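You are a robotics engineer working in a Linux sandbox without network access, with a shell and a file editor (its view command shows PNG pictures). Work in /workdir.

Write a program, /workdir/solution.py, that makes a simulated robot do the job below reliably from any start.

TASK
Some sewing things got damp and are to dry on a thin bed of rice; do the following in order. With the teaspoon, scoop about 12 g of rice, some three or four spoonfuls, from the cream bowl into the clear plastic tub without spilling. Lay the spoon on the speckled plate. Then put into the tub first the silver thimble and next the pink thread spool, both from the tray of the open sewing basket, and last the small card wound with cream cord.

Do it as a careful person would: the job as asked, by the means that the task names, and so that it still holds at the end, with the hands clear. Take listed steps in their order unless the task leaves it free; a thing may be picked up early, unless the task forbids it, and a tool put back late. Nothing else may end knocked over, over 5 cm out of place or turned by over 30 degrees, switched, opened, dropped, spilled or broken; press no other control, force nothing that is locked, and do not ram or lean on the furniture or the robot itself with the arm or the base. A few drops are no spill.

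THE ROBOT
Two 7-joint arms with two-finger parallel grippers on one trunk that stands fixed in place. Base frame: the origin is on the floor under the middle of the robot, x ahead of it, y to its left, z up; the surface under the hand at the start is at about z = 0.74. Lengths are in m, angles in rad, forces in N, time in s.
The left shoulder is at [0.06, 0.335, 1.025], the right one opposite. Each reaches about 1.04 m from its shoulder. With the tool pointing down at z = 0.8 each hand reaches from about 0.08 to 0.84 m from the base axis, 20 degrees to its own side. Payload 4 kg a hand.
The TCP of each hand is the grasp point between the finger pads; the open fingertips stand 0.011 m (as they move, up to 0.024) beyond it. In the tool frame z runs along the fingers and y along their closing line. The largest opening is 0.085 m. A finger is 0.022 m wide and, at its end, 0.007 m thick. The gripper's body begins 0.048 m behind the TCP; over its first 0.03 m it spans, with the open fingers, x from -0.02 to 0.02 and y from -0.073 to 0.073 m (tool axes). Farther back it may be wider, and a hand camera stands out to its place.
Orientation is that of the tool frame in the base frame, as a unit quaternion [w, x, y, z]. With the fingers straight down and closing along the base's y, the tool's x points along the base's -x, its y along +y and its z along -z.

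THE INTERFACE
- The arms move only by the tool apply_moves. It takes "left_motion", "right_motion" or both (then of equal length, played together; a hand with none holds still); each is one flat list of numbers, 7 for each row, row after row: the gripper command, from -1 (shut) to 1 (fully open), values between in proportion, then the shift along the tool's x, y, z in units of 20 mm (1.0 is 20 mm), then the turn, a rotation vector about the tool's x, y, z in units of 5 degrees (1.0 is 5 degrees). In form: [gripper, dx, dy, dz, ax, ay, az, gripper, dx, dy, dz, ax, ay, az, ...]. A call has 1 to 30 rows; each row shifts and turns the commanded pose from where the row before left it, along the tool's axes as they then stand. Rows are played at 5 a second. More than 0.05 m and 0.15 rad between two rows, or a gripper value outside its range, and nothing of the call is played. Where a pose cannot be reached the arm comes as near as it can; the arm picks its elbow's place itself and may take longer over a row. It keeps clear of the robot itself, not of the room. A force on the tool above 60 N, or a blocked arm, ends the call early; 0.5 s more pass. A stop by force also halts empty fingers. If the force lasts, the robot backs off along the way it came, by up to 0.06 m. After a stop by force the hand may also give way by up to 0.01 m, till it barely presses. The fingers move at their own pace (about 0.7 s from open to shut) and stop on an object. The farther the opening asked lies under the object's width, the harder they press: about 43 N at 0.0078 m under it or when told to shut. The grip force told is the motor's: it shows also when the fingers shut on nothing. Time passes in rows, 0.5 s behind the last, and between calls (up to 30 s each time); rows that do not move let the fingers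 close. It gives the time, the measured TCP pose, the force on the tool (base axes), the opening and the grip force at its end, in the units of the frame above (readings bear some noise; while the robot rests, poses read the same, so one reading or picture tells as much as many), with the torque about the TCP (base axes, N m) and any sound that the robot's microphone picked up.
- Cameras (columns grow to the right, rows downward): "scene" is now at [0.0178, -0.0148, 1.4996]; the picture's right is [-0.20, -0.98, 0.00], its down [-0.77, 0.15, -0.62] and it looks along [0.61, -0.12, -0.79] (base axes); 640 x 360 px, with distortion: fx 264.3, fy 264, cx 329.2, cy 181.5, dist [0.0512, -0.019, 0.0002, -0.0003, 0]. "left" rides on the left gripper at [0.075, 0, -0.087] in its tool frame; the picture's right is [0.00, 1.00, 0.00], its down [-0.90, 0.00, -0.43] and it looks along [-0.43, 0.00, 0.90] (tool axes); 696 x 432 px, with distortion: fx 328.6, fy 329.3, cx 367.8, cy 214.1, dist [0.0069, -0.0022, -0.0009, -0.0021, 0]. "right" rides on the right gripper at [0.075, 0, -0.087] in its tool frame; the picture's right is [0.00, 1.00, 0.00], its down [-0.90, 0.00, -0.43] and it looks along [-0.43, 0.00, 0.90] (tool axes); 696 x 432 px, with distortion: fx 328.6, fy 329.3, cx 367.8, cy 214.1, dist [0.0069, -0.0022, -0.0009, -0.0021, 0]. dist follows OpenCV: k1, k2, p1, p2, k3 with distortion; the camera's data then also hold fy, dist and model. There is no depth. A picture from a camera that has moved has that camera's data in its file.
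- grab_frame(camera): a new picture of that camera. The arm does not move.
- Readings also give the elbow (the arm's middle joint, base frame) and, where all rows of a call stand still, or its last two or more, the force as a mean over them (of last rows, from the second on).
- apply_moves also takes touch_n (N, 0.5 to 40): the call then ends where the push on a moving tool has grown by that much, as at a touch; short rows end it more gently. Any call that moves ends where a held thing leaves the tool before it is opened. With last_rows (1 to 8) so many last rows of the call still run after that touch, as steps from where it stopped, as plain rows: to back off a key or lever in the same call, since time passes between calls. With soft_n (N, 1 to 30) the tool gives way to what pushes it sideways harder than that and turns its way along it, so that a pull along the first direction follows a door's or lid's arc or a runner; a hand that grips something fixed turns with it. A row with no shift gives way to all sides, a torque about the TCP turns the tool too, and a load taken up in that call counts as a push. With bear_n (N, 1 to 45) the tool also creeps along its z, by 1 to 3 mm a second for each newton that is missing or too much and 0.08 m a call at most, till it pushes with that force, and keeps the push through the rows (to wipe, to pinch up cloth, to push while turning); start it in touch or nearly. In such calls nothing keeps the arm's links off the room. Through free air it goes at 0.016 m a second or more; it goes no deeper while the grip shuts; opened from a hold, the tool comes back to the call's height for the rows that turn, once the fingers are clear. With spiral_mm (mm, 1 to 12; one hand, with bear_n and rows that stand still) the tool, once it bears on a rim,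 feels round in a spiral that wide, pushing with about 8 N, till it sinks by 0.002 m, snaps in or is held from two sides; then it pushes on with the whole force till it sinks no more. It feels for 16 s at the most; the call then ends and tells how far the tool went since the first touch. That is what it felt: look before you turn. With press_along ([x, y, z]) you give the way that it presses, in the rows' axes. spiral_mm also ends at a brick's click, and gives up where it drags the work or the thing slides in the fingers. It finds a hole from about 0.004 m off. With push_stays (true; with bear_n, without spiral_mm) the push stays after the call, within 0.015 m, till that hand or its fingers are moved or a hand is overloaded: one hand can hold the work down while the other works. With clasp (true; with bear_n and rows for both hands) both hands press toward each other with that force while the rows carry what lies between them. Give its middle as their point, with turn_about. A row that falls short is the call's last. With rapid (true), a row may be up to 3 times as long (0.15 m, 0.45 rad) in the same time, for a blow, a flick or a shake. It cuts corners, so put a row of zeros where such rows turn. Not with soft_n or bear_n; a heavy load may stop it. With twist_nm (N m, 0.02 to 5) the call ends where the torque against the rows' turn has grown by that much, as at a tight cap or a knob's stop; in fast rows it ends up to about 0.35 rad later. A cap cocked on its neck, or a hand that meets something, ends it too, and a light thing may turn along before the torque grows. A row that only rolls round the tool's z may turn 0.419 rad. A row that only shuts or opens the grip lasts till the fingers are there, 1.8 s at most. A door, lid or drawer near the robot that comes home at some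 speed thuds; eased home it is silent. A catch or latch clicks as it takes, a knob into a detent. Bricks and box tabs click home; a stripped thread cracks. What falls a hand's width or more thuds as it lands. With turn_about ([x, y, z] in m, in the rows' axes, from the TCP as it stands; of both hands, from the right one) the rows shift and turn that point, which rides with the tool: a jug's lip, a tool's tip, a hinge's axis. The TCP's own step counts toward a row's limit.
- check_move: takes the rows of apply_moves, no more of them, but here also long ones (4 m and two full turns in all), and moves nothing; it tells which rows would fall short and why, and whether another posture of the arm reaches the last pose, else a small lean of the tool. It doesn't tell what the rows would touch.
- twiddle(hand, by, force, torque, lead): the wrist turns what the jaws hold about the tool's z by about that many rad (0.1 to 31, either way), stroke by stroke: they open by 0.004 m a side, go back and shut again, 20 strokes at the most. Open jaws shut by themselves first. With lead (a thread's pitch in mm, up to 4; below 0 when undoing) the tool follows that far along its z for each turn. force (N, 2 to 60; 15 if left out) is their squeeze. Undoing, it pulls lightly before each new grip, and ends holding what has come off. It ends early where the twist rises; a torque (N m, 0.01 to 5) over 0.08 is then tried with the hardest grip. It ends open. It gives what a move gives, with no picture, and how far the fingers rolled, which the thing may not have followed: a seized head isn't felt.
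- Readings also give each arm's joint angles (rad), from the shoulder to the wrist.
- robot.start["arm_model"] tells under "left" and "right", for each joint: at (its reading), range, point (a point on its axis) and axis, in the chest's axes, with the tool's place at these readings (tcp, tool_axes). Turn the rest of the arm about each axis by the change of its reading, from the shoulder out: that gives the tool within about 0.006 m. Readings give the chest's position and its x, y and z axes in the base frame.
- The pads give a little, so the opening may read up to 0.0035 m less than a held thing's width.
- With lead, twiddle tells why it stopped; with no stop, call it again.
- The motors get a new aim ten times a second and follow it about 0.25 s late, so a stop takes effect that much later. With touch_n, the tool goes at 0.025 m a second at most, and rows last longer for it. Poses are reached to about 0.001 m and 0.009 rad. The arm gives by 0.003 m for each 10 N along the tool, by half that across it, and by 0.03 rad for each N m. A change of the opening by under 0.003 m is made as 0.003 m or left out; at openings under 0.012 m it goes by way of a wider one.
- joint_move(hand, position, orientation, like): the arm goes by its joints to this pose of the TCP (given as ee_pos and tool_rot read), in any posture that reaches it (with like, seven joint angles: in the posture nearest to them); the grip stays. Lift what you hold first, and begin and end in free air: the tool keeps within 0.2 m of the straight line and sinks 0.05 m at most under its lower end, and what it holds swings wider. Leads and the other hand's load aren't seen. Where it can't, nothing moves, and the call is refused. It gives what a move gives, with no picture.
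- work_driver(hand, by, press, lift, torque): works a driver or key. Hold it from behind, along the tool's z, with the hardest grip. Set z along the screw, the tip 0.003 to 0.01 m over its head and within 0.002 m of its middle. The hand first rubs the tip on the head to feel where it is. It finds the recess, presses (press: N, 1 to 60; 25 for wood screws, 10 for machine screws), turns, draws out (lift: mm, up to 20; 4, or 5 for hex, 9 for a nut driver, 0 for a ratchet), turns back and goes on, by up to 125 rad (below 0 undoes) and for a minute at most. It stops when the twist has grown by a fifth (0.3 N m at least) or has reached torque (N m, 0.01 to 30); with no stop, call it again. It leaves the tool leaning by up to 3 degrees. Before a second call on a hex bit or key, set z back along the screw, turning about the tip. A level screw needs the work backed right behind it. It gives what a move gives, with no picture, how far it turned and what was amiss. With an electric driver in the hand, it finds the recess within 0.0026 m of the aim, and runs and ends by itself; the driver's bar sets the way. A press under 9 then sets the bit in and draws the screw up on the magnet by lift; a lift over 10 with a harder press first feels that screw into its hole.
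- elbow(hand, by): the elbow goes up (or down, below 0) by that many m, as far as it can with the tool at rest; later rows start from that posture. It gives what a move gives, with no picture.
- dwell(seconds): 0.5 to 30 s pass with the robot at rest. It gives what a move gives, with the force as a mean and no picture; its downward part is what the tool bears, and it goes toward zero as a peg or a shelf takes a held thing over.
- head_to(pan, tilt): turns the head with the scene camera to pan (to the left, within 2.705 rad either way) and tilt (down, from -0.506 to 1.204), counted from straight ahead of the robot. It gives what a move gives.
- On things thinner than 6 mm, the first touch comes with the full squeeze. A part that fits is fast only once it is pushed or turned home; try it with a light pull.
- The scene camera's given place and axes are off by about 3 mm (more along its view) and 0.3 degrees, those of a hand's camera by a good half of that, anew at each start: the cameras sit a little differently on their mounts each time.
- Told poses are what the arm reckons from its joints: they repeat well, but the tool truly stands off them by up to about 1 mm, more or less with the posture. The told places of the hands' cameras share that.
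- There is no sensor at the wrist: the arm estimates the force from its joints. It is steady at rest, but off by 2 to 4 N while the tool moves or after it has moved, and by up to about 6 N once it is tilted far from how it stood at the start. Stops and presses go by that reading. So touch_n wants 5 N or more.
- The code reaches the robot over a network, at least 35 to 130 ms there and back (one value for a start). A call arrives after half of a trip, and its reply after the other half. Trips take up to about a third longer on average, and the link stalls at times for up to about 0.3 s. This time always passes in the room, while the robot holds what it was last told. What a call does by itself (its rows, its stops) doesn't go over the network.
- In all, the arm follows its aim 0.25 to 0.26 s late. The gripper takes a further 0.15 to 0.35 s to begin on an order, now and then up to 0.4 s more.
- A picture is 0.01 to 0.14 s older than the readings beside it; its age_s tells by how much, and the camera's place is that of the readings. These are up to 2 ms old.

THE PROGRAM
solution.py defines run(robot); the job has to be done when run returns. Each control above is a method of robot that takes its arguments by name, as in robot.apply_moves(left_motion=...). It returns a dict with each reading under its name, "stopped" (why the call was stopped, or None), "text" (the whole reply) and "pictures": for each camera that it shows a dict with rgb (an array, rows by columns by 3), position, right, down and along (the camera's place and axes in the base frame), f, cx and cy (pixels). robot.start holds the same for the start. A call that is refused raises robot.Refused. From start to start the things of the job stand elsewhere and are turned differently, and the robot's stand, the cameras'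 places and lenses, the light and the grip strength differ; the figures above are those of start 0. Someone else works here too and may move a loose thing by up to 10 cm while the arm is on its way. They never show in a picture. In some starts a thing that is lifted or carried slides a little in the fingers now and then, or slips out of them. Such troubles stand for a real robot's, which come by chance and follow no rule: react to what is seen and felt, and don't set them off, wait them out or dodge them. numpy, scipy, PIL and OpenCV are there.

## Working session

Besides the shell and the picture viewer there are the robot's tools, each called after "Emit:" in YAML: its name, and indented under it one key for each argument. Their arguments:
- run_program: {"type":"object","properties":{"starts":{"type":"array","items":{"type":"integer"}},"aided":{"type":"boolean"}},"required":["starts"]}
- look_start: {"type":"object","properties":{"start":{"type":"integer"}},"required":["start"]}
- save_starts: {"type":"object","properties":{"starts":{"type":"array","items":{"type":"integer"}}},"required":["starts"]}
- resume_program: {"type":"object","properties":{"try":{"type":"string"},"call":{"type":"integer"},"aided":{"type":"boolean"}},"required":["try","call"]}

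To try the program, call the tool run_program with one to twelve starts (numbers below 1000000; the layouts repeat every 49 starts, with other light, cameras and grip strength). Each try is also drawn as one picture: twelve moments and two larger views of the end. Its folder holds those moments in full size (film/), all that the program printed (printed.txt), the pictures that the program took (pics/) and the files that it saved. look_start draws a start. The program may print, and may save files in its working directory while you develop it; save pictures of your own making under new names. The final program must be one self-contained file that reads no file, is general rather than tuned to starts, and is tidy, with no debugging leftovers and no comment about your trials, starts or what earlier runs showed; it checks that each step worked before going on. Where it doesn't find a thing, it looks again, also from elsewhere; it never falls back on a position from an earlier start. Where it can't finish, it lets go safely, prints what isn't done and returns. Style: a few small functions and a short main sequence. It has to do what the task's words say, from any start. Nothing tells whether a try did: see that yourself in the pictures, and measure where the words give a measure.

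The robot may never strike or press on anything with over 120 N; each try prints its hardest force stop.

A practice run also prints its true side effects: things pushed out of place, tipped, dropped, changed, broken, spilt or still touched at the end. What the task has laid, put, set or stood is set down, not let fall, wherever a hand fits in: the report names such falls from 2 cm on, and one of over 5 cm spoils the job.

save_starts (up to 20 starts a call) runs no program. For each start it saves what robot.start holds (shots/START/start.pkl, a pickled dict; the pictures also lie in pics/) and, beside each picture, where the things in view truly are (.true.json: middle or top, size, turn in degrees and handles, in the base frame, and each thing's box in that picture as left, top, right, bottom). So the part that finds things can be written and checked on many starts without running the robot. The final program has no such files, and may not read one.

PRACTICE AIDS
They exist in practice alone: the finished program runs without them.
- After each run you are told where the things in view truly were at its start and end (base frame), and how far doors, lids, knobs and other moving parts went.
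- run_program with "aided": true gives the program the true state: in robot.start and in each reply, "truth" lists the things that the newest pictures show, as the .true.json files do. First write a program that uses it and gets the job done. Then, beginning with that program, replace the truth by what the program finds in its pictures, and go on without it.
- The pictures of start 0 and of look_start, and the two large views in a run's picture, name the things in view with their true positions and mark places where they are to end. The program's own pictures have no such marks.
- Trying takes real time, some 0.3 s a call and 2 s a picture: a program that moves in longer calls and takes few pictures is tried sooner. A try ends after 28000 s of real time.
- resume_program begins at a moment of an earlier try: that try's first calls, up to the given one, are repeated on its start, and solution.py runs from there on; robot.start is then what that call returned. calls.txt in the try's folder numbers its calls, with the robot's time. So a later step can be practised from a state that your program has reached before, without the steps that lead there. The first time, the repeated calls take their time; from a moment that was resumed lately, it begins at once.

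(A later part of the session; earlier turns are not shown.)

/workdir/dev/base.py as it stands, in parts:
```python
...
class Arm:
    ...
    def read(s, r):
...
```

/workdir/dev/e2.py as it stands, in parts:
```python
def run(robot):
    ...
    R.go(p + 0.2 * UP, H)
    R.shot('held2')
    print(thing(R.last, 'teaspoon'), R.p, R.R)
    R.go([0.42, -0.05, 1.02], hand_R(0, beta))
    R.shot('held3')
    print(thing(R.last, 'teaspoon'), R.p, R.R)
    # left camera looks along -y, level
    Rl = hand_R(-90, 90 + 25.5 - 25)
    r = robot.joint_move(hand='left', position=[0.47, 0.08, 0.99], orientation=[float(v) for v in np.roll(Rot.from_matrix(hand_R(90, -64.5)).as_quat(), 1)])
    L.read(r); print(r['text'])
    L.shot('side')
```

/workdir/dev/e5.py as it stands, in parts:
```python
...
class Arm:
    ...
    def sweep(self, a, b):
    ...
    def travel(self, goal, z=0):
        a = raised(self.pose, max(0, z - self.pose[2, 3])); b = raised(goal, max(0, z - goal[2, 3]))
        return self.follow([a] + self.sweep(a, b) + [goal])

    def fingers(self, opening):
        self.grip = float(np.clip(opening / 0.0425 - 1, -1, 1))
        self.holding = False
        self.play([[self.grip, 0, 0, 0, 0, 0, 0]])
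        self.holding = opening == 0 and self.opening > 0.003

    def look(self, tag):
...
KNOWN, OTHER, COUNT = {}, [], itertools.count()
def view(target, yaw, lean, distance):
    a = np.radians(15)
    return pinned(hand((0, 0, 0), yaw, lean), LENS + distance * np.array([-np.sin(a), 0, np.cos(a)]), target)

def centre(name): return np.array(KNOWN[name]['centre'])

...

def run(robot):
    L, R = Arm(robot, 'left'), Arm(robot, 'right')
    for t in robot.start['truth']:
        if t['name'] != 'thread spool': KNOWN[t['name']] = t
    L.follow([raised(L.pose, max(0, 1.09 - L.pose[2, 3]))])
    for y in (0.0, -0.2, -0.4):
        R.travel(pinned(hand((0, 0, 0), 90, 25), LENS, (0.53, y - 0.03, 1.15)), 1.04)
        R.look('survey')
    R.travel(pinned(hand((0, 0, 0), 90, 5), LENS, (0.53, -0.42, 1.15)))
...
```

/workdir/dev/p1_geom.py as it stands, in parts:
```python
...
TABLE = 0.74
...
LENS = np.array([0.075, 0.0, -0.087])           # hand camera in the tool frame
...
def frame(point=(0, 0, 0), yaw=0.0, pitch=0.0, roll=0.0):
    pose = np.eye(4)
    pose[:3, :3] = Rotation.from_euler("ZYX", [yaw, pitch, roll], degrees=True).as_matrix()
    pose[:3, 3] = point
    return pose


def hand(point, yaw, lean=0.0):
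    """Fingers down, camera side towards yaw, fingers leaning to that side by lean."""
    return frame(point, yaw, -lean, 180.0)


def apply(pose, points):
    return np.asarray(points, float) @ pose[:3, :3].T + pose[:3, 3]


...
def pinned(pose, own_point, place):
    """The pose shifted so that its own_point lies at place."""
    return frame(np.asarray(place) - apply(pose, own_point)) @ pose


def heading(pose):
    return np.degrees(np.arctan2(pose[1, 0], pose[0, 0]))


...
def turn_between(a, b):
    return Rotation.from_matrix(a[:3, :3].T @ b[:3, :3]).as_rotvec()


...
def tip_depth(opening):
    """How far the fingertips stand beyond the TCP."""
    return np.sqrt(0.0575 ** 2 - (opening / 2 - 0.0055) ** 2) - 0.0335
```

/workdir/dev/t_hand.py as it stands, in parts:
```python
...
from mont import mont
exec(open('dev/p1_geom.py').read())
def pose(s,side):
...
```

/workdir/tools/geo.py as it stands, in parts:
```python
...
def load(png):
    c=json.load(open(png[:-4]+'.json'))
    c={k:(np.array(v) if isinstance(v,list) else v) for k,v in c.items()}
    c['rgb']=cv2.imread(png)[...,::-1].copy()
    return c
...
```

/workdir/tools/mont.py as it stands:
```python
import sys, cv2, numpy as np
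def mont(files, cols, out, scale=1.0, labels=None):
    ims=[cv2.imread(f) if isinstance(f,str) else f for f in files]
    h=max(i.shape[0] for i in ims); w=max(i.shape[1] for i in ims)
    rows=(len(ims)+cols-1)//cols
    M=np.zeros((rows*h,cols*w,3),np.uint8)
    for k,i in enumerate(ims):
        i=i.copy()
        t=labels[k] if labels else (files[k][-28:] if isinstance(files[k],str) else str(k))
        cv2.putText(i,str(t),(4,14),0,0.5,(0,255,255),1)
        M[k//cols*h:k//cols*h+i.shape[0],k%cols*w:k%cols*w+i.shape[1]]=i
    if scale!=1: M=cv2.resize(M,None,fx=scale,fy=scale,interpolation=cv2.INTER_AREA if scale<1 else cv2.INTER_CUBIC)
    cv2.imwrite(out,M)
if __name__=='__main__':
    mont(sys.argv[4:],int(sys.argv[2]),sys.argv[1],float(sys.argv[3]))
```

View /workdir/view/a.png

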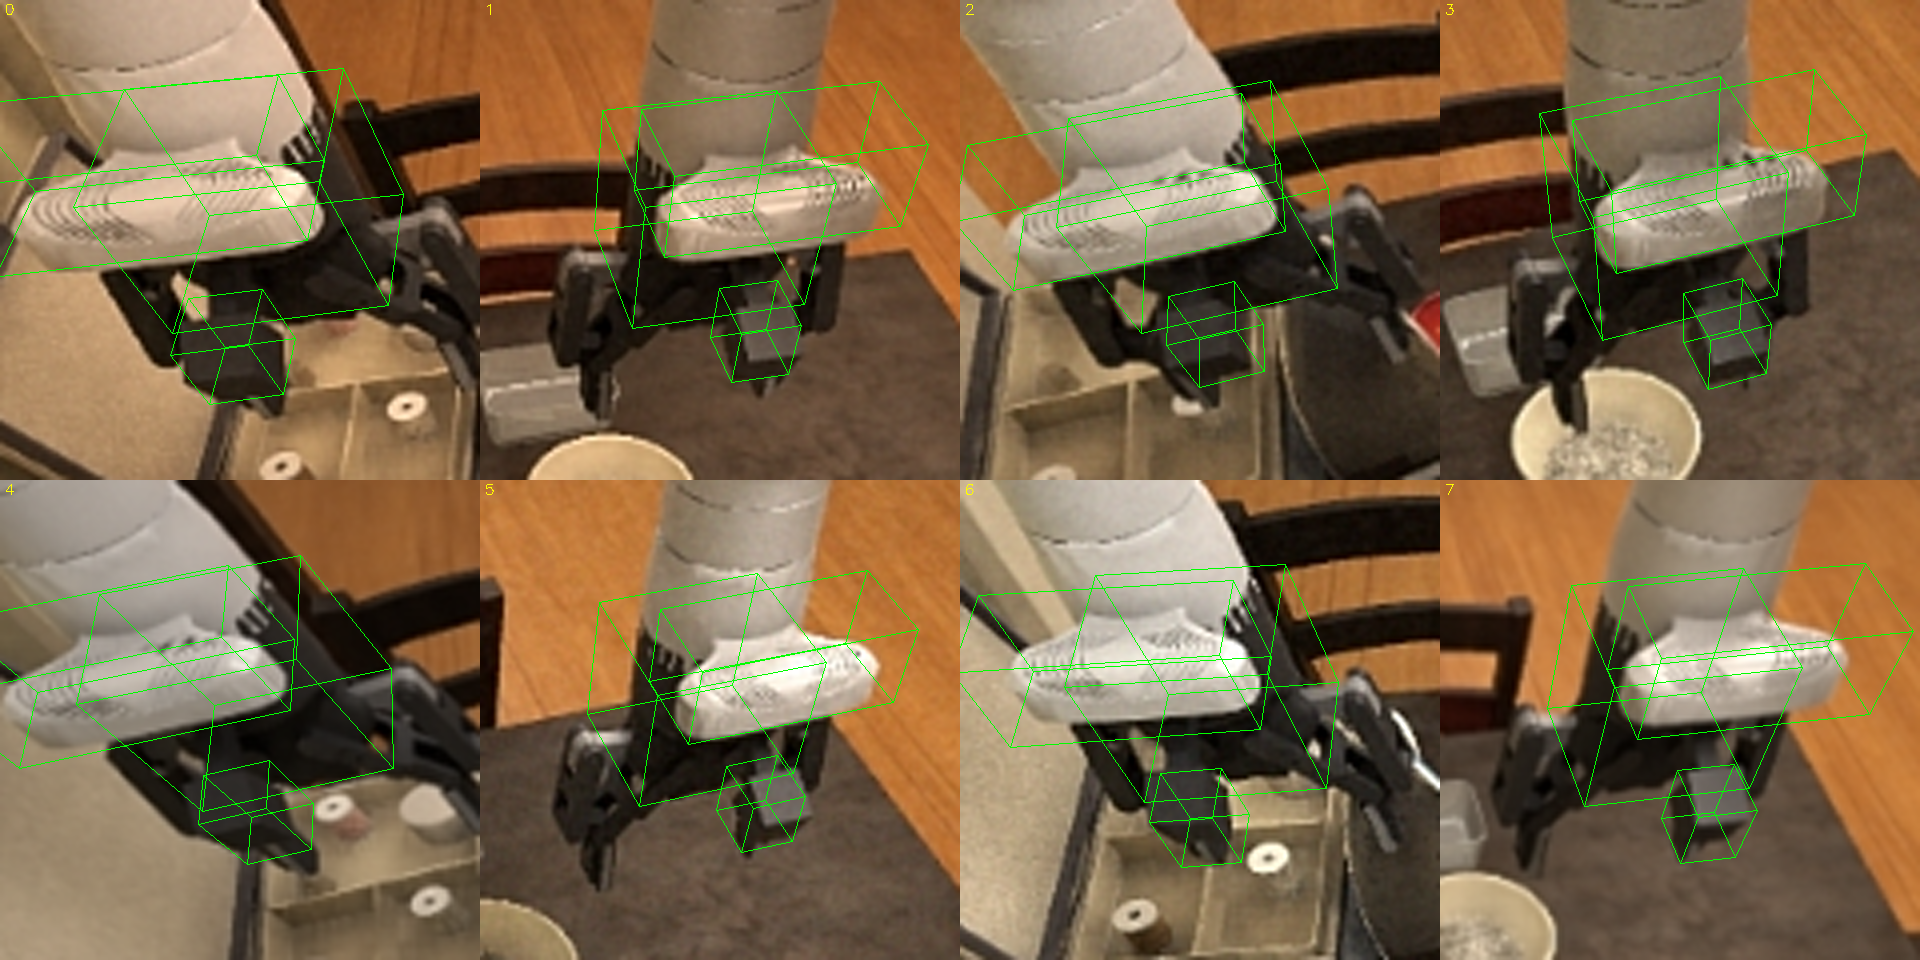

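```bash
cd /workdir && cat > dev/p2_vision.py <<'EOF'


# ---------------------------------------------------------------- pictures

def project(picture, points):
    rays = (points - picture["position"]) @ np.array([picture[k] for k in ("right", "down", "along")]).T
    x, y = np.moveaxis(rays[..., :2] / np.maximum(rays[..., 2:], 1e-3), -1, 0).clip(-1.6, 1.6)
    k1, k2, p1, p2, _ = picture["dist"]
    r = x * x + y * y
    gain = 1 + r * (k1 + r * k2)
    u = picture["cx"] + picture["f"] * (x * gain + 2 * p1 * x * y + p2 * (r + 2 * x * x))
    v = picture["cy"] + picture["fy"] * (y * gain + 2 * p2 * x * y + p1 * (r + 2 * y * y))
    return np.stack([u, v], -1).astype(np.float32)


def prepared(picture, pose, opening):
    """The picture with its log brightness and a mask that leaves out the fingers."""
    rgb = picture["rgb"].astype(np.float32)
    free = np.ones(rgb.shape[:2], np.float32)
    inner, tip = opening / 2 - 0.002, tip_depth(opening)
    pad = [(x, y, z) for x in (-0.012, 0.013) for y in (inner, inner + 0.013) for z in (tip + 0.002, tip - 0.04)]
    links = [(x, y, z) for x in (-0.02, 0.021) for y, z in
             ((inner, tip - 0.04), (inner + 0.037, tip - 0.042), (0.077, -0.06), (0.0, -0.065))]
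    for part, side in itertools.product((pad, links), (1, -1)):
        corners = project(picture, apply(pose, np.array(part) * (1, side, 1)))
        cv2.fillConvexPoly(free, cv2.convexHull(corners.astype(np.int32)), 0)
    return dict(picture, free=free, light=np.log(rgb @ np.float32([0.2, 0.3, 0.5]) + 15))


def lattice(origin, count, cell, height=0.0):
    """A square of points in the plane of origin, x along the rows and y along the columns."""
    x, y = np.mgrid[-count:count + 1, -count:count + 1] * cell
    return apply(origin, np.stack([x, y, np.full_like(x, height)], -1))


def sample(picture, layer, points):
    return cv2.remap(picture[layer], project(picture, points), None, cv2.INTER_LINEAR)


def edge_field(pictures, points, faint):
    """Per point, over all pictures: the direction of rising light, and that of an edge of either sign."""
    total, seen = 0.0, 0.0
    for picture in pictures:
        free = cv2.erode(sample(picture, "free", points), np.ones((5, 5)))[..., None]
        light = cv2.GaussianBlur(sample(picture, "light", points), (0, 0), 0.8)
        gx, gy = np.gradient(light)
        norm = np.sqrt(gx * gx + gy * gy + faint * faint)
        gx, gy = gx / norm, gy / norm
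        total, seen = total + free * np.dstack([gx, gy, gx * gx - gy * gy, 2 * gx * gy]), seen + free
    return (total / np.maximum(seen, 1.0)).astype(np.float32)


def edges(outline, sign, weight=1.0):
    """Edge elements along a line of points; sign 1 if it is lighter on the left, -1 if darker, 0 if either."""
    outline = np.asarray(outline, float)
    run = np.r_[0, np.cumsum(np.linalg.norm(np.diff(outline, axis=0), axis=1))]
    at = np.arange(0.0005, run[-1], 0.001)
    points = np.transpose([np.interp(at, run, column) for column in outline.T])
    along = np.gradient(points, axis=0)
    normal = np.arctan2(along[:, 0], -along[:, 1])
    return np.c_[points, normal, np.full((len(at), 2), (sign, weight))]


def match(pictures, shape, guess, reach, yaws):
    """The best place for the shape in the plane of guess, within reach of it, and how well it fits."""
    elements, cell = shape["edges"], shape["cell"]
    size = int(np.linalg.norm(elements[:, :2], axis=1).max() / cell) + 2
    count = int(reach / cell)
    levels = np.round(elements[:, 2] / (2 * cell)) * 2 * cell
    fields = {z: edge_field(pictures, lattice(guess, count + size, cell, z), shape["faint"]) for z in set(levels)}

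    def best_at(yaw):
        points = apply(frame(yaw=yaw), elements[:, :3])
        normal, sign, weight = elements[:, 3] + np.radians(yaw), elements[:, 4], elements[:, 5]
        wanted = np.c_[sign * np.cos(normal), sign * np.sin(normal),
                       (sign == 0) * np.cos(2 * normal), (sign == 0) * np.sin(2 * normal)]
        cells, scores = np.round(points[:, :2] / cell).astype(int) + size, 0.0
        for z, field in fields.items():
            stencil, own = np.zeros((2 * size + 1, 2 * size + 1, 4), np.float32), levels == z
            np.add.at(stencil, tuple(cells[own].T), (wanted * weight[:, None] / weight.sum())[own])
            scores = scores + cv2.matchTemplate(field, stencil, cv2.TM_CCORR)
        _, score, _, (column, row) = cv2.minMaxLoc(scores)
        return score, yaw, (row - count) * cell, (column - count) * cell

    best = max(map(best_at, yaws))
    if len(yaws) > 1:
        best = max(map(best_at, best[1] + (yaws[1] - yaws[0]) * np.linspace(-0.6, 0.6, 7)))
    score, yaw, x, y = best
    return guess @ frame((x, y, 0), yaw), score
EOF
cat > dev/p3_shapes.py <<'EOF'


# ---------------------------------------------------------------- what the things look like

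def ring(radius, z, half=(0.0, 0.0)):
    """A circle, or with half a rectangle with corners of that radius, counter-clockwise."""
    a = np.radians(np.arange(2.5, 365, 5))
    unit = np.c_[np.cos(a), np.sin(a)]
    return np.c_[radius * unit + np.sign(unit) * half, np.full(len(a), z)]


def ridge(start, end, width, weight=1.0):
    """The two edges of a light line."""
    start, end = np.array(start), np.array(end)
    side = np.cross(end - start, (0, 0, 1)) / np.linalg.norm(end - start) * width / 2
    return np.r_[edges([start + side, end + side], 1, weight), edges([start - side, end - side], -1, weight)]


def shape(cell, faint, least, period, *parts):
    return dict(cell=cell, faint=faint, least=least, period=period, edges=np.concatenate(parts))


# The spoon's right edge from the handle's end to the tip, as it lies on a table.
SPOON_SIDE = np.array([(-70, 0, 1.5), (-69, -3, 1.5), (-65, -4.4, 1), (-56, -4.4, 1), (-40, -3.8, 3), (-20, -3.1, 7),
                       (0, -2.4, 10), (18, -2.2, 12), (25, -3.5, 11), (29, -8.5, 11), (34, -12, 11), (40, -14, 11),
                       (46, -14.4, 11), (53, -13.2, 11), (60, -10.6, 11), (66, -6.8, 11), (69, -3.5, 11),
                       (70, 0, 11)]) / 1000
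SPOON_OUTLINE = np.r_[SPOON_SIDE, SPOON_SIDE[-2::-1] * (1, -1, 1)]

SHAPES = {
    "bowl": shape(0.002, 0.08, 0.5, 0, edges(ring(0.075, 0.067), 1)),
    "plate": shape(0.003, 0.08, 0.5, 0, edges(ring(0.108, 0.025), 1)),
    "tub": shape(0.0015, 0.06, 0.5, 180, edges(ring(0.011, 0.05, (0.034, 0.054)), 1)),
    "glass": shape(0.0015, 0.02, 0.5, 0, edges(ring(0.043, 0.148), 0)),
    "tray": shape(0.001, 0.04, 0.4, 360, edges(ring(0.006, 0.026, (0.118, 0.077)), 1),
                  edges(ring(0.003, 0.026, (0.118, 0.077)), -1),
                  ridge((0, -0.08, 0.026), (0, 0.08, 0.026), 0.003), ridge((-0.12, 0, 0.026), (0, 0, 0.026), 0.003)),
    "spoon": shape(0.001, 0.05, 0.4, 360, edges(SPOON_OUTLINE, 0)),
    "card": shape(0.001, 0.06, 0.4, 180, edges(ring(0.005, 0.016, (0.028, 0.025)), 1),
                  *[ridge((x, -0.02, 0.028), (x, 0.02, 0.028), -0.003, 0.5) for x in np.arange(-2.5, 3) * 0.009]),
    "spool": shape(0.0007, 0.03, 0.5, 0, edges(ring(0.0145, 0.03), 1), edges(ring(0.004, 0.03), -1, 3.0)),
    "thimble": shape(0.0005, 0.01, 0.3, 0, edges(ring(0.007, 0.021), 0), edges(ring(0.0095, 0.0), 0, 0.5)),
}
EOF
cat > dev/load.py <<'EOF'
import sys,pickle,glob,time,os
sys.path.insert(0,'/workdir/tools')
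from mont import mont
for _p in sorted(glob.glob('/workdir/dev/p[0-9]_*.py')):
    exec(compile(open(_p).read(),_p,'exec'))
np.set_printoptions(precision=4,suppress=True,linewidth=170)
NAMES={'bowl':'cereal bowl','tub':'notions tub','plate':'plate','glass':'drinking glass','spoon':'teaspoon','card':'card of piping cord','spool':'thread spool','thimble':'thimble'}
def V(f):
    d=pickle.load(open(f,'rb'))
    p={k:(np.array(v) if isinstance(v,list) else v) for k,v in d['pic'].items()}
    p=prepared(p,d['pose'],d['opening']);p.update(known=d.get('known'),truth=d.get('truth'),pose=d['pose'],file=f,tag=d['tag'],opening=d['opening'])
    return p
def Vs(pat): return [V(f) for f in sorted(glob.glob(pat))]
def overlay(p,sh,pose,zoom=None):
    im=p['rgb'][...,::-1].copy()
    uv=project(p,apply(pose,sh['edges'][:,:3]))
    if zoom:
        c=uv.mean(0);r=max(np.abs(uv-c).max()*1.5,20);s=zoom/2/r
        im=cv2.warpAffine(im,np.float32([[s,0,zoom/2-c[0]*s],[0,s,zoom/2-c[1]*s]]),(zoom,zoom),flags=cv2.INTER_CUBIC)
        uv=(uv-c)*s+zoom/2
    for u,v in uv[::2]:
        cv2.circle(im,(int(round(u)),int(round(v))),1 if zoom else 0,(0,255,0),-1)
    return im
EOF
cat > dev/t1.py <<'EOF'
exec(open('dev/load.py').read())
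ims=[]
for run in ('009_start1','009_start2'):
    vs=Vs(f'runs/{run}/v0[0-6]*.pkl');K=vs[-1]['known']
    for n,sh in SHAPES.items():
        t=time.time()
        z=0.81 if n in('tray','spool','thimble') else TABLE
        yaws=np.arange(0,sh['period'] or 1,5)
        if n=='tray': g,r,yaws=frame((.69,.33,z)),.12,np.arange(-10,11,2)
        elif z>.8: g,r=frame((.73,.36,z)),.09
        else: g,r=frame((.55,-.2,z)),.42
        pose,s=match(vs,sh,g,r,yaws)
        tr=K.get(NAMES.get(n),{})
        print(run,n,round(s,2),pose[:3,3],round(heading(pose),1),'true',tr.get('centre'),tr.get('yaw'),round(time.time()-t,1))
        p=min(vs,key=lambda p:np.linalg.norm(project(p,pose[:3,3])-(368,150)))
        ims.append(overlay(p,sh,pose,320))
mont(ims,6,'view/a.png')
vs=Vs('runs/009_start1/v0[0789]*.pkl')+Vs('runs/009_start1/v3[38]*.pkl')
mont([(p['rgb'][...,::-1]*(1+1.5*(1-p['free'][...,None])*[0,1,1])).clip(0,255).astype(np.uint8) for p in vs],3,'view/b.png',.8)
EOF
python3 dev/t1.py
```

```text
009_start1 bowl 0.94 [ 0.59 -0.15  0.74] 0.0 true [0.59, -0.15, 0.774] 90.0 0.6
009_start1 plate 0.95 [ 0.565 -0.476  0.74 ] 0.0 true [0.564, -0.477, 0.753] -80.0 0.2
009_start1 tub 0.87 [ 0.7675 -0.128   0.74  ] 0.0 true [0.77, -0.13, 0.765] 90.0 6.4
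009_start1 glass 0.56 [ 0.406  -0.1265  0.74  ] 0.0 true [0.405, -0.128, 0.814] 90.0 0.8
009_start1 tray 0.83 [0.693 0.369 0.81 ] 0.0 true None None 1.2
009_start1 spoon 0.59 [0.952 0.006 0.74 ] 95.0 true [0.446, 0.014, 0.747] -23.0 151.7
009_start1 card 0.69 [0.43  0.121 0.74 ] 15.0 true [0.427, 0.122, 0.755] -167.0 22.7
009_start1 spool 0.95 [0.6523 0.3243 0.81  ] 0.0 true None None 0.2
009_start1 thimble 0.39 [0.727 0.426 0.81 ] 0.0 true [0.725, 0.425, 0.82] 90.0 0.6
009_start2 bowl 0.94 [ 0.638 -0.202  0.74 ] 0.0 true [0.64, -0.2, 0.774] 90.0 0.5
009_start2 plate 0.88 [ 0.406 -0.521  0.74 ] 0.0 true [0.404, -0.519, 0.753] -86.0 0.2
009_start2 tub 0.67 [ 0.8155 -0.1805  0.74  ] -1.0 true [0.82, -0.18, 0.765] 90.0 6.9
009_start2 glass 0.59 [ 0.601  -0.2135  0.74  ] 0.0 true [0.455, -0.178, 0.814] 90.0 0.7
009_start2 tray 0.65 [0.74  0.321 0.81 ] 0.0 true None None 1.2
009_start2 spoon 0.66 [ 0.359 -0.075  0.74 ] 65.0 true [0.358, -0.073, 0.747] 65.0 165.6
009_start2 card 0.34 [ 0.564 -0.02   0.74 ] 109.0 true [0.563, -0.016, 0.755] -70.0 23.6
009_start2 spool 0.98 [0.7006 0.2767 0.81  ] 0.0 true None None 0.2
009_start2 thimble 0.4 [0.7755 0.3775 0.81  ] 0.0 true [0.775, 0.375, 0.82] 90.0 0.5
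```

View /workdir/view/a.png

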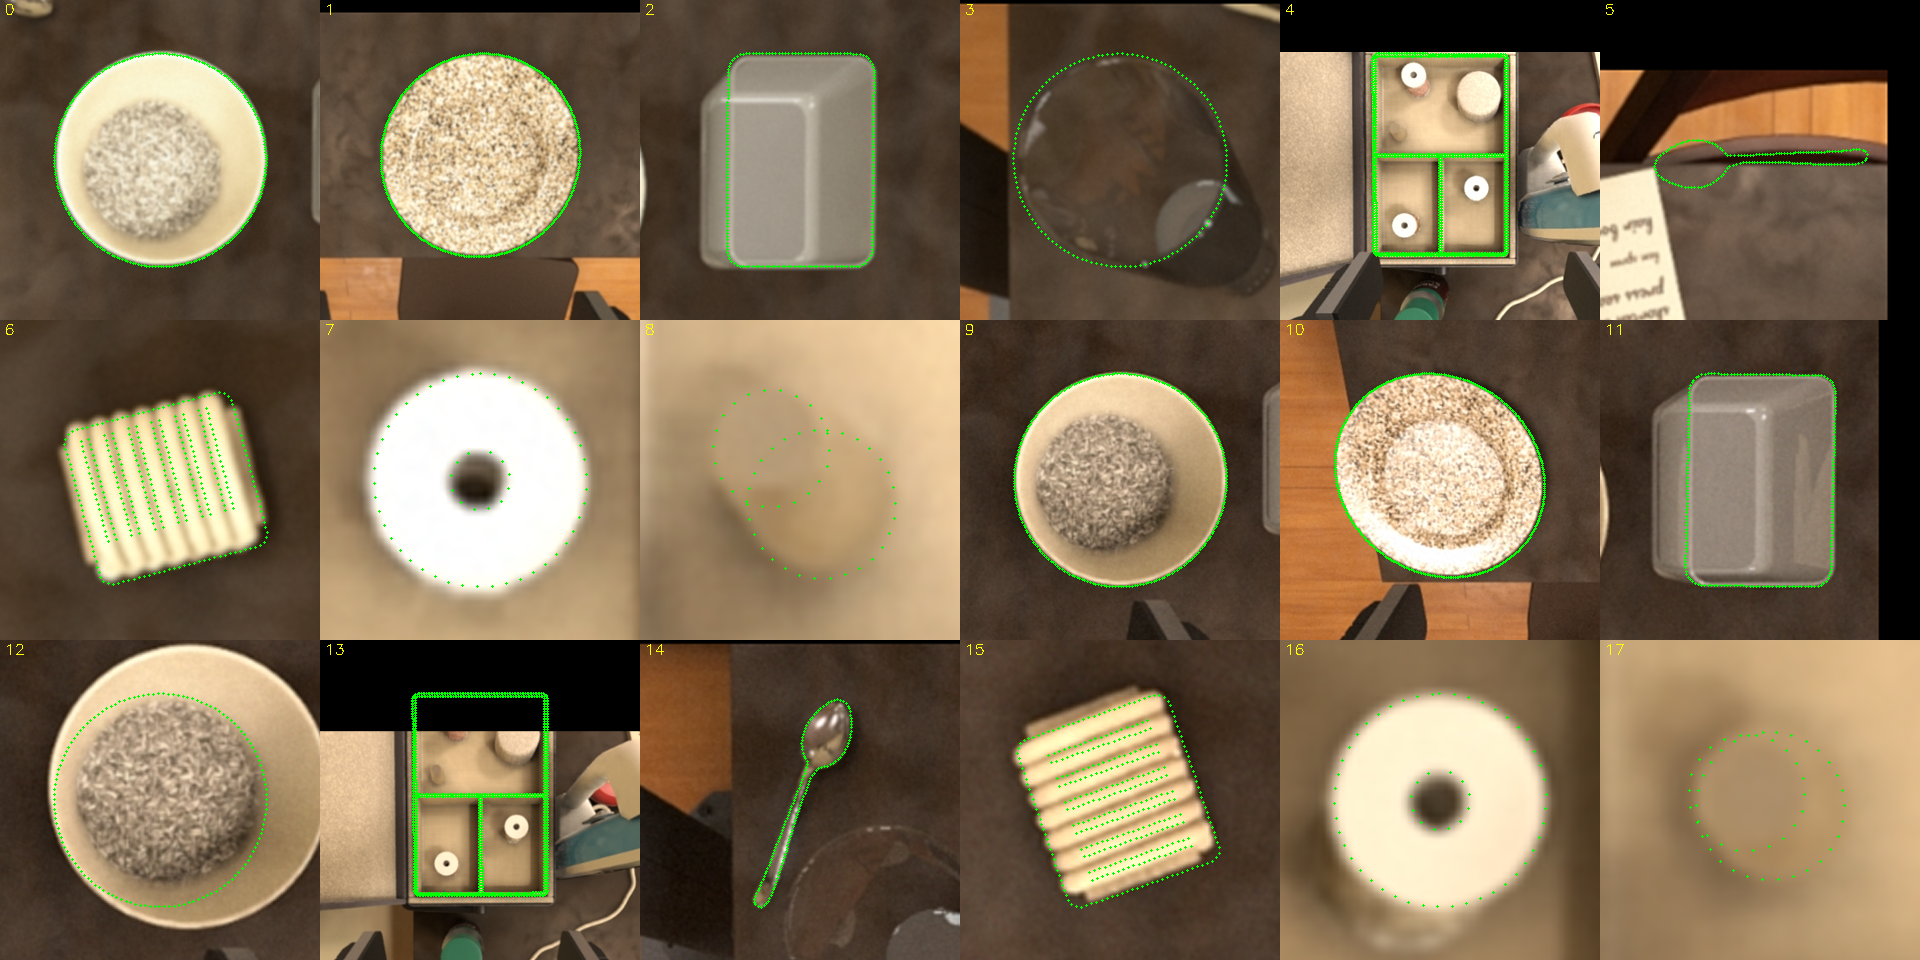

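View /workdir/view/b.png

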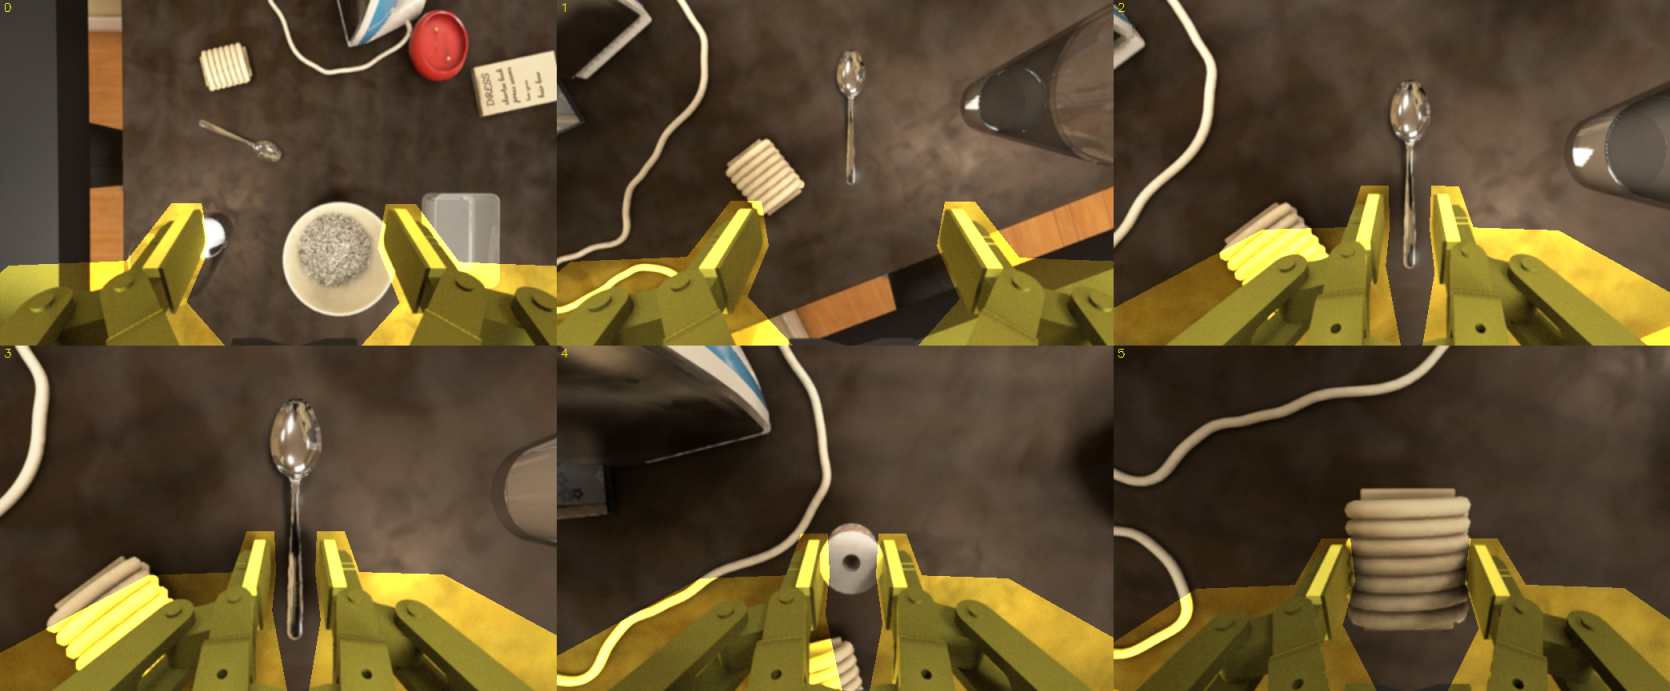

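```bash
cd /workdir && ls runs/007_start0/pics | grep png | tr '\n' ' '; python3 tools/mont.py view/a.png 4 0.68 $(ls runs/007_start0/pics/*right.png | tail -12); grep -n "check_move" -r dev/*.py runs/*/solution.py | head; grep -h -i "row" runs/004_start0/printed.txt | head
```

```text
027_right.png 030_right.png 032_right.png 034_right.png 037_right.png 039_right.png 041_right.png 044_right.png 045_right.png 047_right.png 049_right.png 052_right.png 054_right.png 056_right.png 058_right.png 061_right.png 064_right.png 074_right.png 077_right.png 079_right.png 082_right.png 085_right.png 095_right.png 098_right.png 100_right.png 103_right.png 
```

View /workdir/view/a.png

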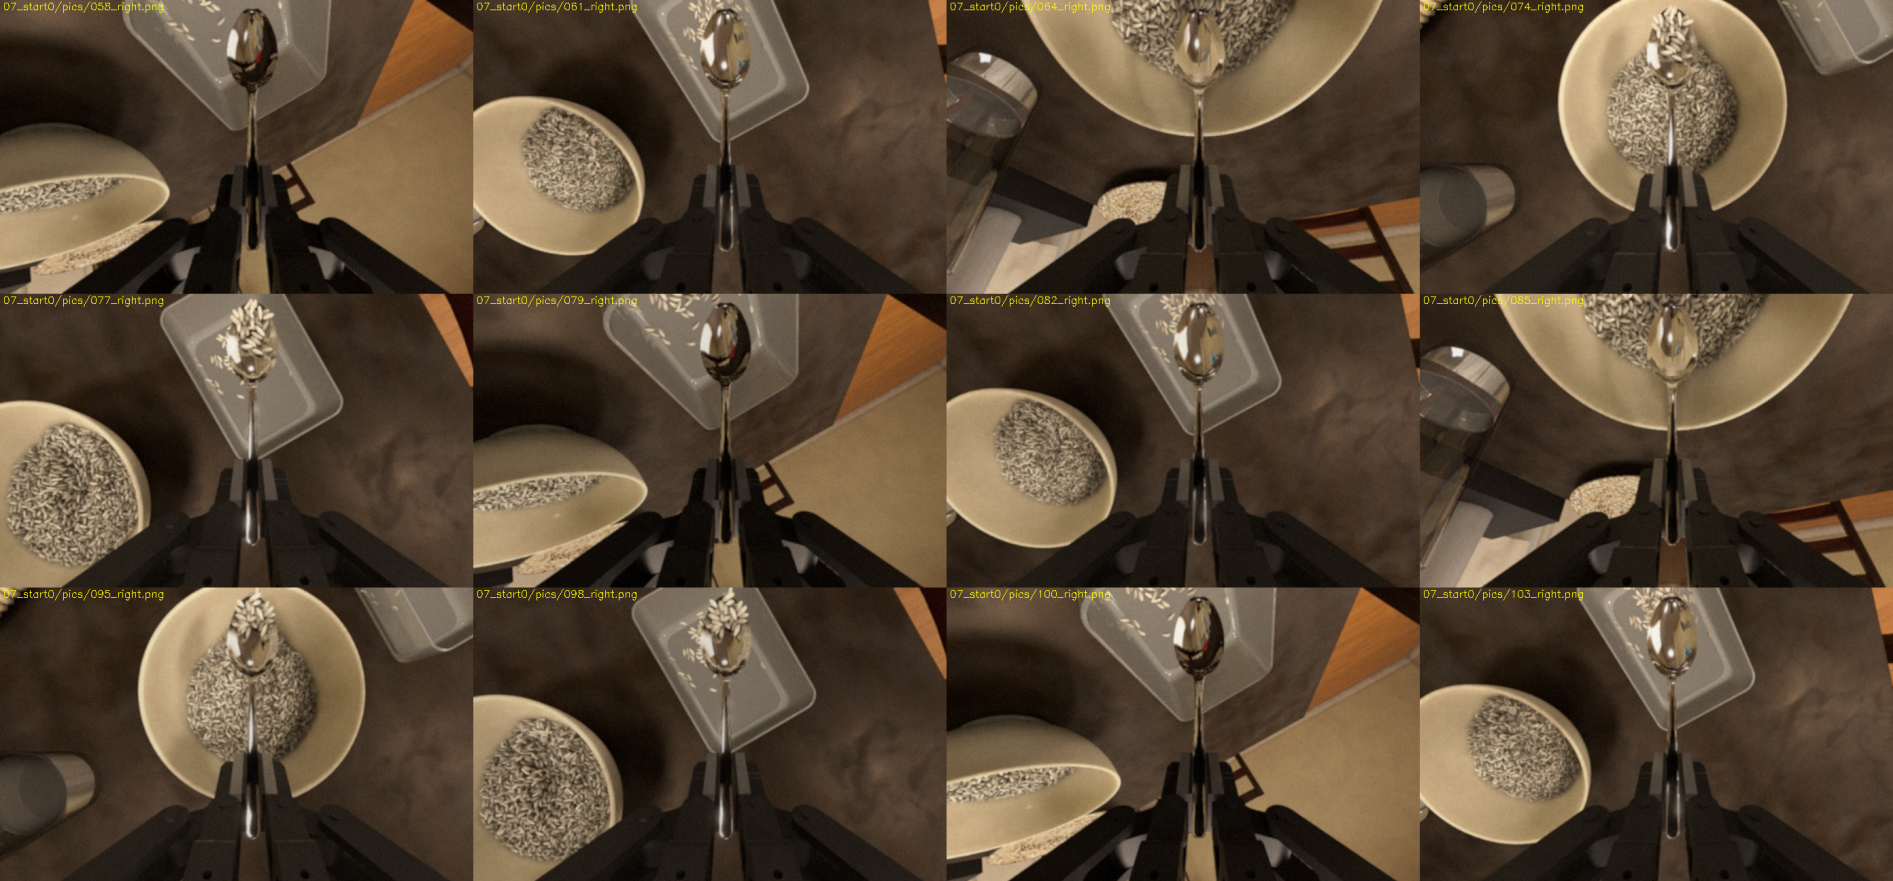

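```bash
cd /workdir && python3 - <<'EOF'
src=open('dev/e5.py').read()
head=src[:src.index('def run(robot):')]
body='''
def check(arm, goal, tag):
    poses = arm.sweep(arm.pose, goal)[::-3][::-1]
    rows, last = [], arm.pose
    for p in poses:
        rows += [1.0, *((p[:3, 3] - last[:3, 3]) @ last[:3, :3] / 0.02), *(np.degrees(turn_between(last, p)) / 5)]
        last = p
    r = arm.robot.check_move(**{arm.side + '_motion': [float(v) for v in rows]})
    print('CHECK', tag, list(r), r['stopped'], repr(r['text']))

def run(robot):
    L, R = Arm(robot, 'left'), Arm(robot, 'right')
    for t in robot.start['truth']:
        if t['name'] != 'thread spool': KNOWN[t['name']] = t
    def over(x, y, yaw): return pinned(hand((0, 0, 0), yaw, 25), LENS, (x, y, 1.16))
    for x, y in ((0.45, 0.2), (0.42, 0.34), (0.6, 0.33), (0.77, 0.33)):
        L.travel(over(x, y, 360), 1.045)
        L.look('tray')
    for x, y in ((0.38, -0.05), (0.65, -0.05), (0.65, -0.3), (0.38, -0.28), (0.45, -0.52)):
        R.travel(over(x, y, 90), 1.045)
        R.look('survey')
    R.travel(hand((0.45, -0.15, 1.0), 45, 20))
    for x, y in ((0.25, -0.1), (0.25, 0.05), (0.45, 0.05)):
        for yaw in (-110, -60, 0, 60, 120, 180, 210, 240):
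            check(R, hand((x, y, 0.77), yaw, 25), (x, y, yaw))
    c = centre('teaspoon')
    R.travel(view(c, 90, 20, 0.3), 0.97); R.look('spoon')
    R.travel(view(centre('card of piping cord'), 60, 20, 0.34), 1.0); R.look('card')
    c = centre('thimble')
    for dx, dy, yaw in ((-0.05, -0.04, 360), (0.02, -0.04, 360), (-0.02, -0.01, 380)):
        L.travel(pinned(hand((0, 0, 0), yaw, 22), LENS, c + (dx, dy, 0.21))); L.look('thimble')
'''
open('solution.py','w').write(open('dev/p1_geom.py').read()+head+body)
EOF
```

```text
(no output)
```

Emit:
run_program:
  starts: [3,5,6,7,8,9,10,11,12,13,14,32]
  aided: true

```text
start 3: the program ran to its end; ended at 41 s after 53 calls; force stops 0; side effects: none; picture: runs/010_start3/film.png
truly, at the start (base frame, m): teaspoon middle [0.34, -0.069, 0.747], turned 17.0 degrees; cereal bowl middle [0.59, -0.2, 0.774], turned 90.0 degrees; notions tub middle [0.77, -0.18, 0.765], turned 90.0 degrees; plate middle [0.38, -0.468, 0.753], turned -31.0 degrees; thimble middle [0.725, 0.375, 0.82], turned 90.0 degrees; thread spool middle [0.785, 0.35, 0.825], turned 90.0 degrees; card of piping cord middle [0.482, 0.0, 0.755], turned 166.0 degrees; starch can cap middle [0.498, 0.342, 0.864], turned 100.0 degrees; steam iron middle [0.66, 0.169, 0.863], turned -81.0 degrees; thread spool middle [0.65, 0.275, 0.825], turned 90.0 degrees; starch can middle [0.498, 0.342, 0.803], turned 100.0 degrees; thread spool middle [0.605, 0.362, 0.825], turned 90.0 degrees; steam iron cord middle [0.428, 0.272, 0.749]; drinking glass middle [0.405, -0.178, 0.814], turned 90.0 degrees; notions tray middle [0.69, 0.319, 0.821], turned 90.0 degrees; sewing basket lid middle [0.69, 0.461, 0.914], turned to 108.0 degrees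 (shut 0.0, open 108.0)
truly, at the end (base frame, m): teaspoon middle [0.34, -0.069, 0.747], turned 17.0 degrees; cereal bowl middle [0.59, -0.2, 0.774], turned 90.0 degrees; notions tub middle [0.77, -0.18, 0.765], turned 90.0 degrees; plate middle [0.38, -0.468, 0.753], turned -31.0 degrees; thimble middle [0.725, 0.375, 0.82], turned 90.0 degrees; thread spool middle [0.785, 0.35, 0.825], turned 90.0 degrees; card of piping cord middle [0.482, 0.0, 0.755], turned 166.0 degrees; sewing basket lid middle [0.69, 0.461, 0.914], turned to 108.0 degrees (shut 0.0, open 108.0); notions tray middle [0.69, 0.319, 0.821], turned 90.0 degrees; thread spool middle [0.605, 0.362, 0.825], turned 90.0 degrees; thread spool middle [0.65, 0.275, 0.825], turned 90.0 degrees; sewing basket middle [0.69, 0.319, 0.784], turned 90.0 degrees; elastic roll middle [0.765, 0.272, 0.824], turned 90.0 degrees; basket handle middle [0.69, 0.409, 0.772], turned to 116.0 degrees (shut -116.0, open 116.0); starch can cap middle [0.498, 0.342, 0.864], turned 100.0 degrees; steam iron heat dial middle [0.663, 0.169, 0.828], turned to 0.0 degrees (shut 0.0, open 270.0)
truly, parts that move: sewing basket lid turns from 0 (shut) to 108 (open) degrees: 108 at the start, 108 to 108 on the way, 108 at the end; basket handle turns from -116 (shut) to 116 (open) degrees: 116 at the start, 116 to 116 on the way, 116 at the end; steam iron heat dial turns from 0 (shut) to 270 (open) degrees: 0 at the start, 0 to 0 on the way, 0 at the end
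tures'] None 'every row is in reach'
CHECK (0.25, 0.05, -60) ['stopped', 'text', 'every row is in reach', 'truth', 'pictures'] None 'every row is in reach'
CHECK (0.25, 0.05, 0) ['stopped', 'text', 'every row is in reach', 'truth', 'pictures'] None 'every row is in reach'
CHECK (0.25, 0.05, 60) ['stopped', 'text', 'every row is in reach', 'truth', 'pictures'] None 'every row is in reach'
CHECK (0.25, 0.05, 120) ['stopped', 'text', 'every row is in reach', 'truth', 'pictures'] None 'every row is in reach'
CHECK (0.25, 0.05, 180) ['stopped', 'text', 'every row is in reach', 'truth', 'pictures'] None 'every row is in reach'
CHECK (0.25, 0.05, 210) ['stopped', 'text', 'every row is in reach', 'truth', 'pictures'] None 'every row is in reach'
CHECK (0.25, 0.05, 240) ['stopped', 'text', 'every row is in reach', 'truth', 'pictures'] None 'every row is in reach'
CHECK (0.45, 0.05, -110) ['stopped', 'text', 'every row is in reach', 'truth', 'pictures'] None 'every row is in reach'
CHECK (0.45, 0.05, -60) ['stopped', 'text', 'every row is in reach', 'truth', 'pictures'] None 'every row is in reach'
CHECK (0.45, 0.05, 0) ['stopped', 'text', 'every row is in reach', 'truth', 'pictures'] None 'every row is in reach'
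CHECK (0.45, 0.05, 60) ['stopped', 'text', 'every row is in reach', 'truth', 'pictures'] None 'every row is in reach'
CHECK (0.45, 0.05, 120) ['stopped', 'text', 'every row is in reach', 'truth', 'pictures'] None 'every row is in reach'
CHECK (0.45, 0.05, 180) ['stopped', 'text', 'every row is in reach', 'truth', 'pictures'] None 'every row is in reach'
CHECK (0.45, 0.05, 210) ['stopped', 'text', 'every row is in reach', 'truth', 'pictures'] None 'every row is in reach'
CHECK (0.45, 0.05, 240) ['stopped', 'text', 'every row is in reach', 'truth', 'pictures'] None 'every row is in reach'
   33.6 right [ 0.3398 -0.1366  0.939 ] gap 0.0851 0.1 q [-0.452, 0.248, -0.88, 2.142, -0.206, 0.714, 1.318] elb [0.145, -0.3801, 1.4339] 
   35.8 right [ 0.4476 -0.061   0.9864] gap 0.0851 0.1 q [-0.031, 0.323, -0.672, 1.82, 0.072, 0.747, 0.422] elb [0.1899, -0.3409, 1.4249] 
   37.8 left [0.6379 0.3355 0.9218] gap 0.0851 0.1 q [-0.173, 0.529, -0.236, 1.672, 0.225, 0.578, -0.173] elb [0.267, 0.3721, 1.3891] 
   39.4 left [0.7082 0.3346 0.9205] gap 0.0851 0.1 q [-0.141, 0.672, -0.225, 1.407, 0.223, 0.703, -0.152] elb [0.3178, 0.3721, 1.3551] 
   41.0 left [0.6702 0.353  0.9221] gap 0.0851 0.2 q [0.019, 0.588, -0.016, 1.539, 0.241, 0.663, -0.546] elb [0.2941, 0.3311, 1.375]

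start 5: the program ran to its end; ended at 45 s after 53 calls; force stops 0; side effects: none; picture: runs/010_start5/film.png
truly, at the start (base frame, m): teaspoon middle [0.349, -0.142, 0.747], turned -70.0 degrees; cereal bowl middle [0.64, -0.2, 0.774], turned 90.0 degrees; notions tub middle [0.82, -0.18, 0.765], turned 90.0 degrees; plate middle [0.422, -0.459, 0.753], turned 107.0 degrees; thimble middle [0.775, 0.375, 0.82], turned 90.0 degrees; thread spool middle [0.835, 0.35, 0.825], turned 90.0 degrees; card of piping cord middle [0.508, 0.032, 0.755], turned 169.0 degrees; drinking glass middle [0.455, -0.178, 0.814], turned 90.0 degrees; starch can cap middle [0.548, 0.342, 0.864], turned 100.0 degrees; steam iron middle [0.71, 0.168, 0.863], turned -81.0 degrees; starch can middle [0.548, 0.342, 0.803], turned 100.0 degrees; thread spool middle [0.7, 0.275, 0.825], turned 90.0 degrees; steam iron cord middle [0.478, 0.272, 0.749]; thread spool middle [0.655, 0.362, 0.825], turned 90.0 degrees; notions tray middle [0.74, 0.319, 0.821], turned 90.0 degrees; sewing basket middle [0.74, 0.319, 0.784], turned 90.0 degrees
truly, at the end (base frame, m): teaspoon middle [0.349, -0.142, 0.747], turned -70.0 degrees; cereal bowl middle [0.64, -0.2, 0.774], turned 90.0 degrees; notions tub middle [0.82, -0.18, 0.765], turned 90.0 degrees; plate middle [0.422, -0.459, 0.753], turned 107.0 degrees; thimble middle [0.775, 0.375, 0.82], turned 90.0 degrees; thread spool middle [0.835, 0.35, 0.825], turned 90.0 degrees; card of piping cord middle [0.508, 0.032, 0.755], turned 169.0 degrees; sewing basket lid middle [0.74, 0.46, 0.914], turned to 108.0 degrees (shut 0.0, open 108.0); notions tray middle [0.74, 0.319, 0.821], turned 90.0 degrees; thread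 spool middle [0.655, 0.362, 0.825], turned 90.0 degrees; thread spool middle [0.7, 0.275, 0.825], turned 90.0 degrees; sewing basket middle [0.74, 0.319, 0.784], turned 90.0 degrees; elastic roll middle [0.815, 0.272, 0.824], turned 90.0 degrees; basket handle middle [0.74, 0.409, 0.772], turned to 116.0 degrees (shut -116.0, open 116.0); starch can cap middle [0.548, 0.342, 0.864], turned 100.0 degrees; steam iron heat dial middle [0.713, 0.169, 0.828], turned to 0.0 degrees (shut 0.0, open 270.0)
truly, parts that move: sewing basket lid turns from 0 (shut) to 108 (open) degrees: 108 at the start, 108 to 108 on the way, 108 at the end; steam iron heat dial turns from 0 (shut) to 270 (open) degrees: 0 at the start, 0 to 0 on the way, 0 at the end; basket handle turns from -116 (shut) to 116 (open) degrees: 116 at the start, 116 to 116 on the way, 116 at the end
'pictures'] None 'every row is in reach'
CHECK (0.25, 0.05, -60) ['stopped', 'text', 'every row is in reach', 'truth', 'pictures'] None 'every row is in reach'
CHECK (0.25, 0.05, 0) ['stopped', 'text', 'every row is in reach', 'truth', 'pictures'] None 'every row is in reach'
CHECK (0.25, 0.05, 60) ['stopped', 'text', 'every row is in reach', 'truth', 'pictures'] None 'every row is in reach'
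CHECK (0.25, 0.05, 120) ['stopped', 'text', 'every row is in reach', 'truth', 'pictures'] None 'every row is in reach'
CHECK (0.25, 0.05, 180) ['stopped', 'text', 'every row is in reach', 'truth', 'pictures'] None 'every row is in reach'
CHECK (0.25, 0.05, 210) ['stopped', 'text', 'every row is in reach', 'truth', 'pictures'] None 'every row is in reach'
CHECK (0.25, 0.05, 240) ['stopped', 'text', 'every row is in reach', 'truth', 'pictures'] None 'every row is in reach'
CHECK (0.45, 0.05, -110) ['stopped', 'text', 'every row is in reach', 'truth', 'pictures'] None 'every row is in reach'
CHECK (0.45, 0.05, -60) ['stopped', 'text', 'every row is in reach', 'truth', 'pictures'] None 'every row is in reach'
CHECK (0.45, 0.05, 0) ['stopped', 'text', 'every row is in reach', 'truth', 'pictures'] None 'every row is in reach'
CHECK (0.45, 0.05, 60) ['stopped', 'text', 'every row is in reach', 'truth', 'pictures'] None 'every row is in reach'
CHECK (0.45, 0.05, 120) ['stopped', 'text', 'every row is in reach', 'truth', 'pictures'] None 'every row is in reach'
CHECK (0.45, 0.05, 180) ['stopped', 'text', 'every row is in reach', 'truth', 'pictures'] None 'every row is in reach'
CHECK (0.45, 0.05, 210) ['stopped', 'text', 'every row is in reach', 'truth', 'pictures'] None 'every row is in reach'
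CHECK (0.45, 0.05, 240) ['stopped', 'text', 'every row is in reach', 'truth', 'pictures'] None 'every row is in reach'
   36.3 right [ 0.3489 -0.2094  0.9381] gap 0.0853 0.0 q [-0.579, 0.201, -0.723, 2.155, -0.291, 0.812, 1.641] elb [0.1231, -0.3799, 1.4379] 
   39.1 right [ 0.473  -0.0288  0.9872] gap 0.0853 0.1 q [0.12, 0.389, -0.56, 1.703, 0.084, 0.78, 0.387] elb [0.2162, -0.3181, 1.4151] 
   41.1 left [0.6881 0.3349 0.9213] gap 0.0853 0.0 q [-0.129, 0.623, -0.188, 1.494, 0.182, 0.651, -0.122] elb [0.302, 0.3669, 1.3669] 
   42.8 left [0.7581 0.3345 0.922 ] gap 0.0853 0.0 q [-0.098, 0.777, -0.176, 1.189, 0.175, 0.805, -0.106] elb [0.3518, 0.364, 1.3261] 
   44.5 left [0.7205 0.3528 0.9212] gap 0.0853 0.0 q [0.035, 0.695, 0.014, 1.34, 0.187, 0.752, -0.487] elb [0.3289, 0.3262, 1.348]

start 6: the program ran to its end; ended at 42 s after 53 calls; force stops 0; side effects: none; picture: runs/010_start6/film.png
truly, at the start (base frame, m): teaspoon middle [0.287, -0.047, 0.747], turned 109.0 degrees; cereal bowl middle [0.54, -0.2, 0.774], turned 90.0 degrees; notions tub middle [0.72, -0.18, 0.765], turned 90.0 degrees; plate middle [0.376, -0.399, 0.753], turned -90.0 degrees; thimble middle [0.675, 0.375, 0.82], turned 90.0 degrees; thread spool middle [0.735, 0.35, 0.825], turned 90.0 degrees; card of piping cord middle [0.394, -0.022, 0.755], turned -34.0 degrees; drinking glass middle [0.355, -0.178, 0.814], turned 90.0 degrees; steam iron middle [0.61, 0.168, 0.863], turned -81.0 degrees; starch can cap middle [0.448, 0.342, 0.864], turned 100.0 degrees; thread spool middle [0.6, 0.275, 0.825], turned 90.0 degrees; starch can middle [0.448, 0.342, 0.803], turned 100.0 degrees; thread spool middle [0.555, 0.362, 0.825], turned 90.0 degrees; steam iron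 cord middle [0.378, 0.272, 0.749]; notions tray middle [0.64, 0.319, 0.821], turned 90.0 degrees; sewing pin middle [0.689, 0.102, 0.763], turned -86.0 degrees
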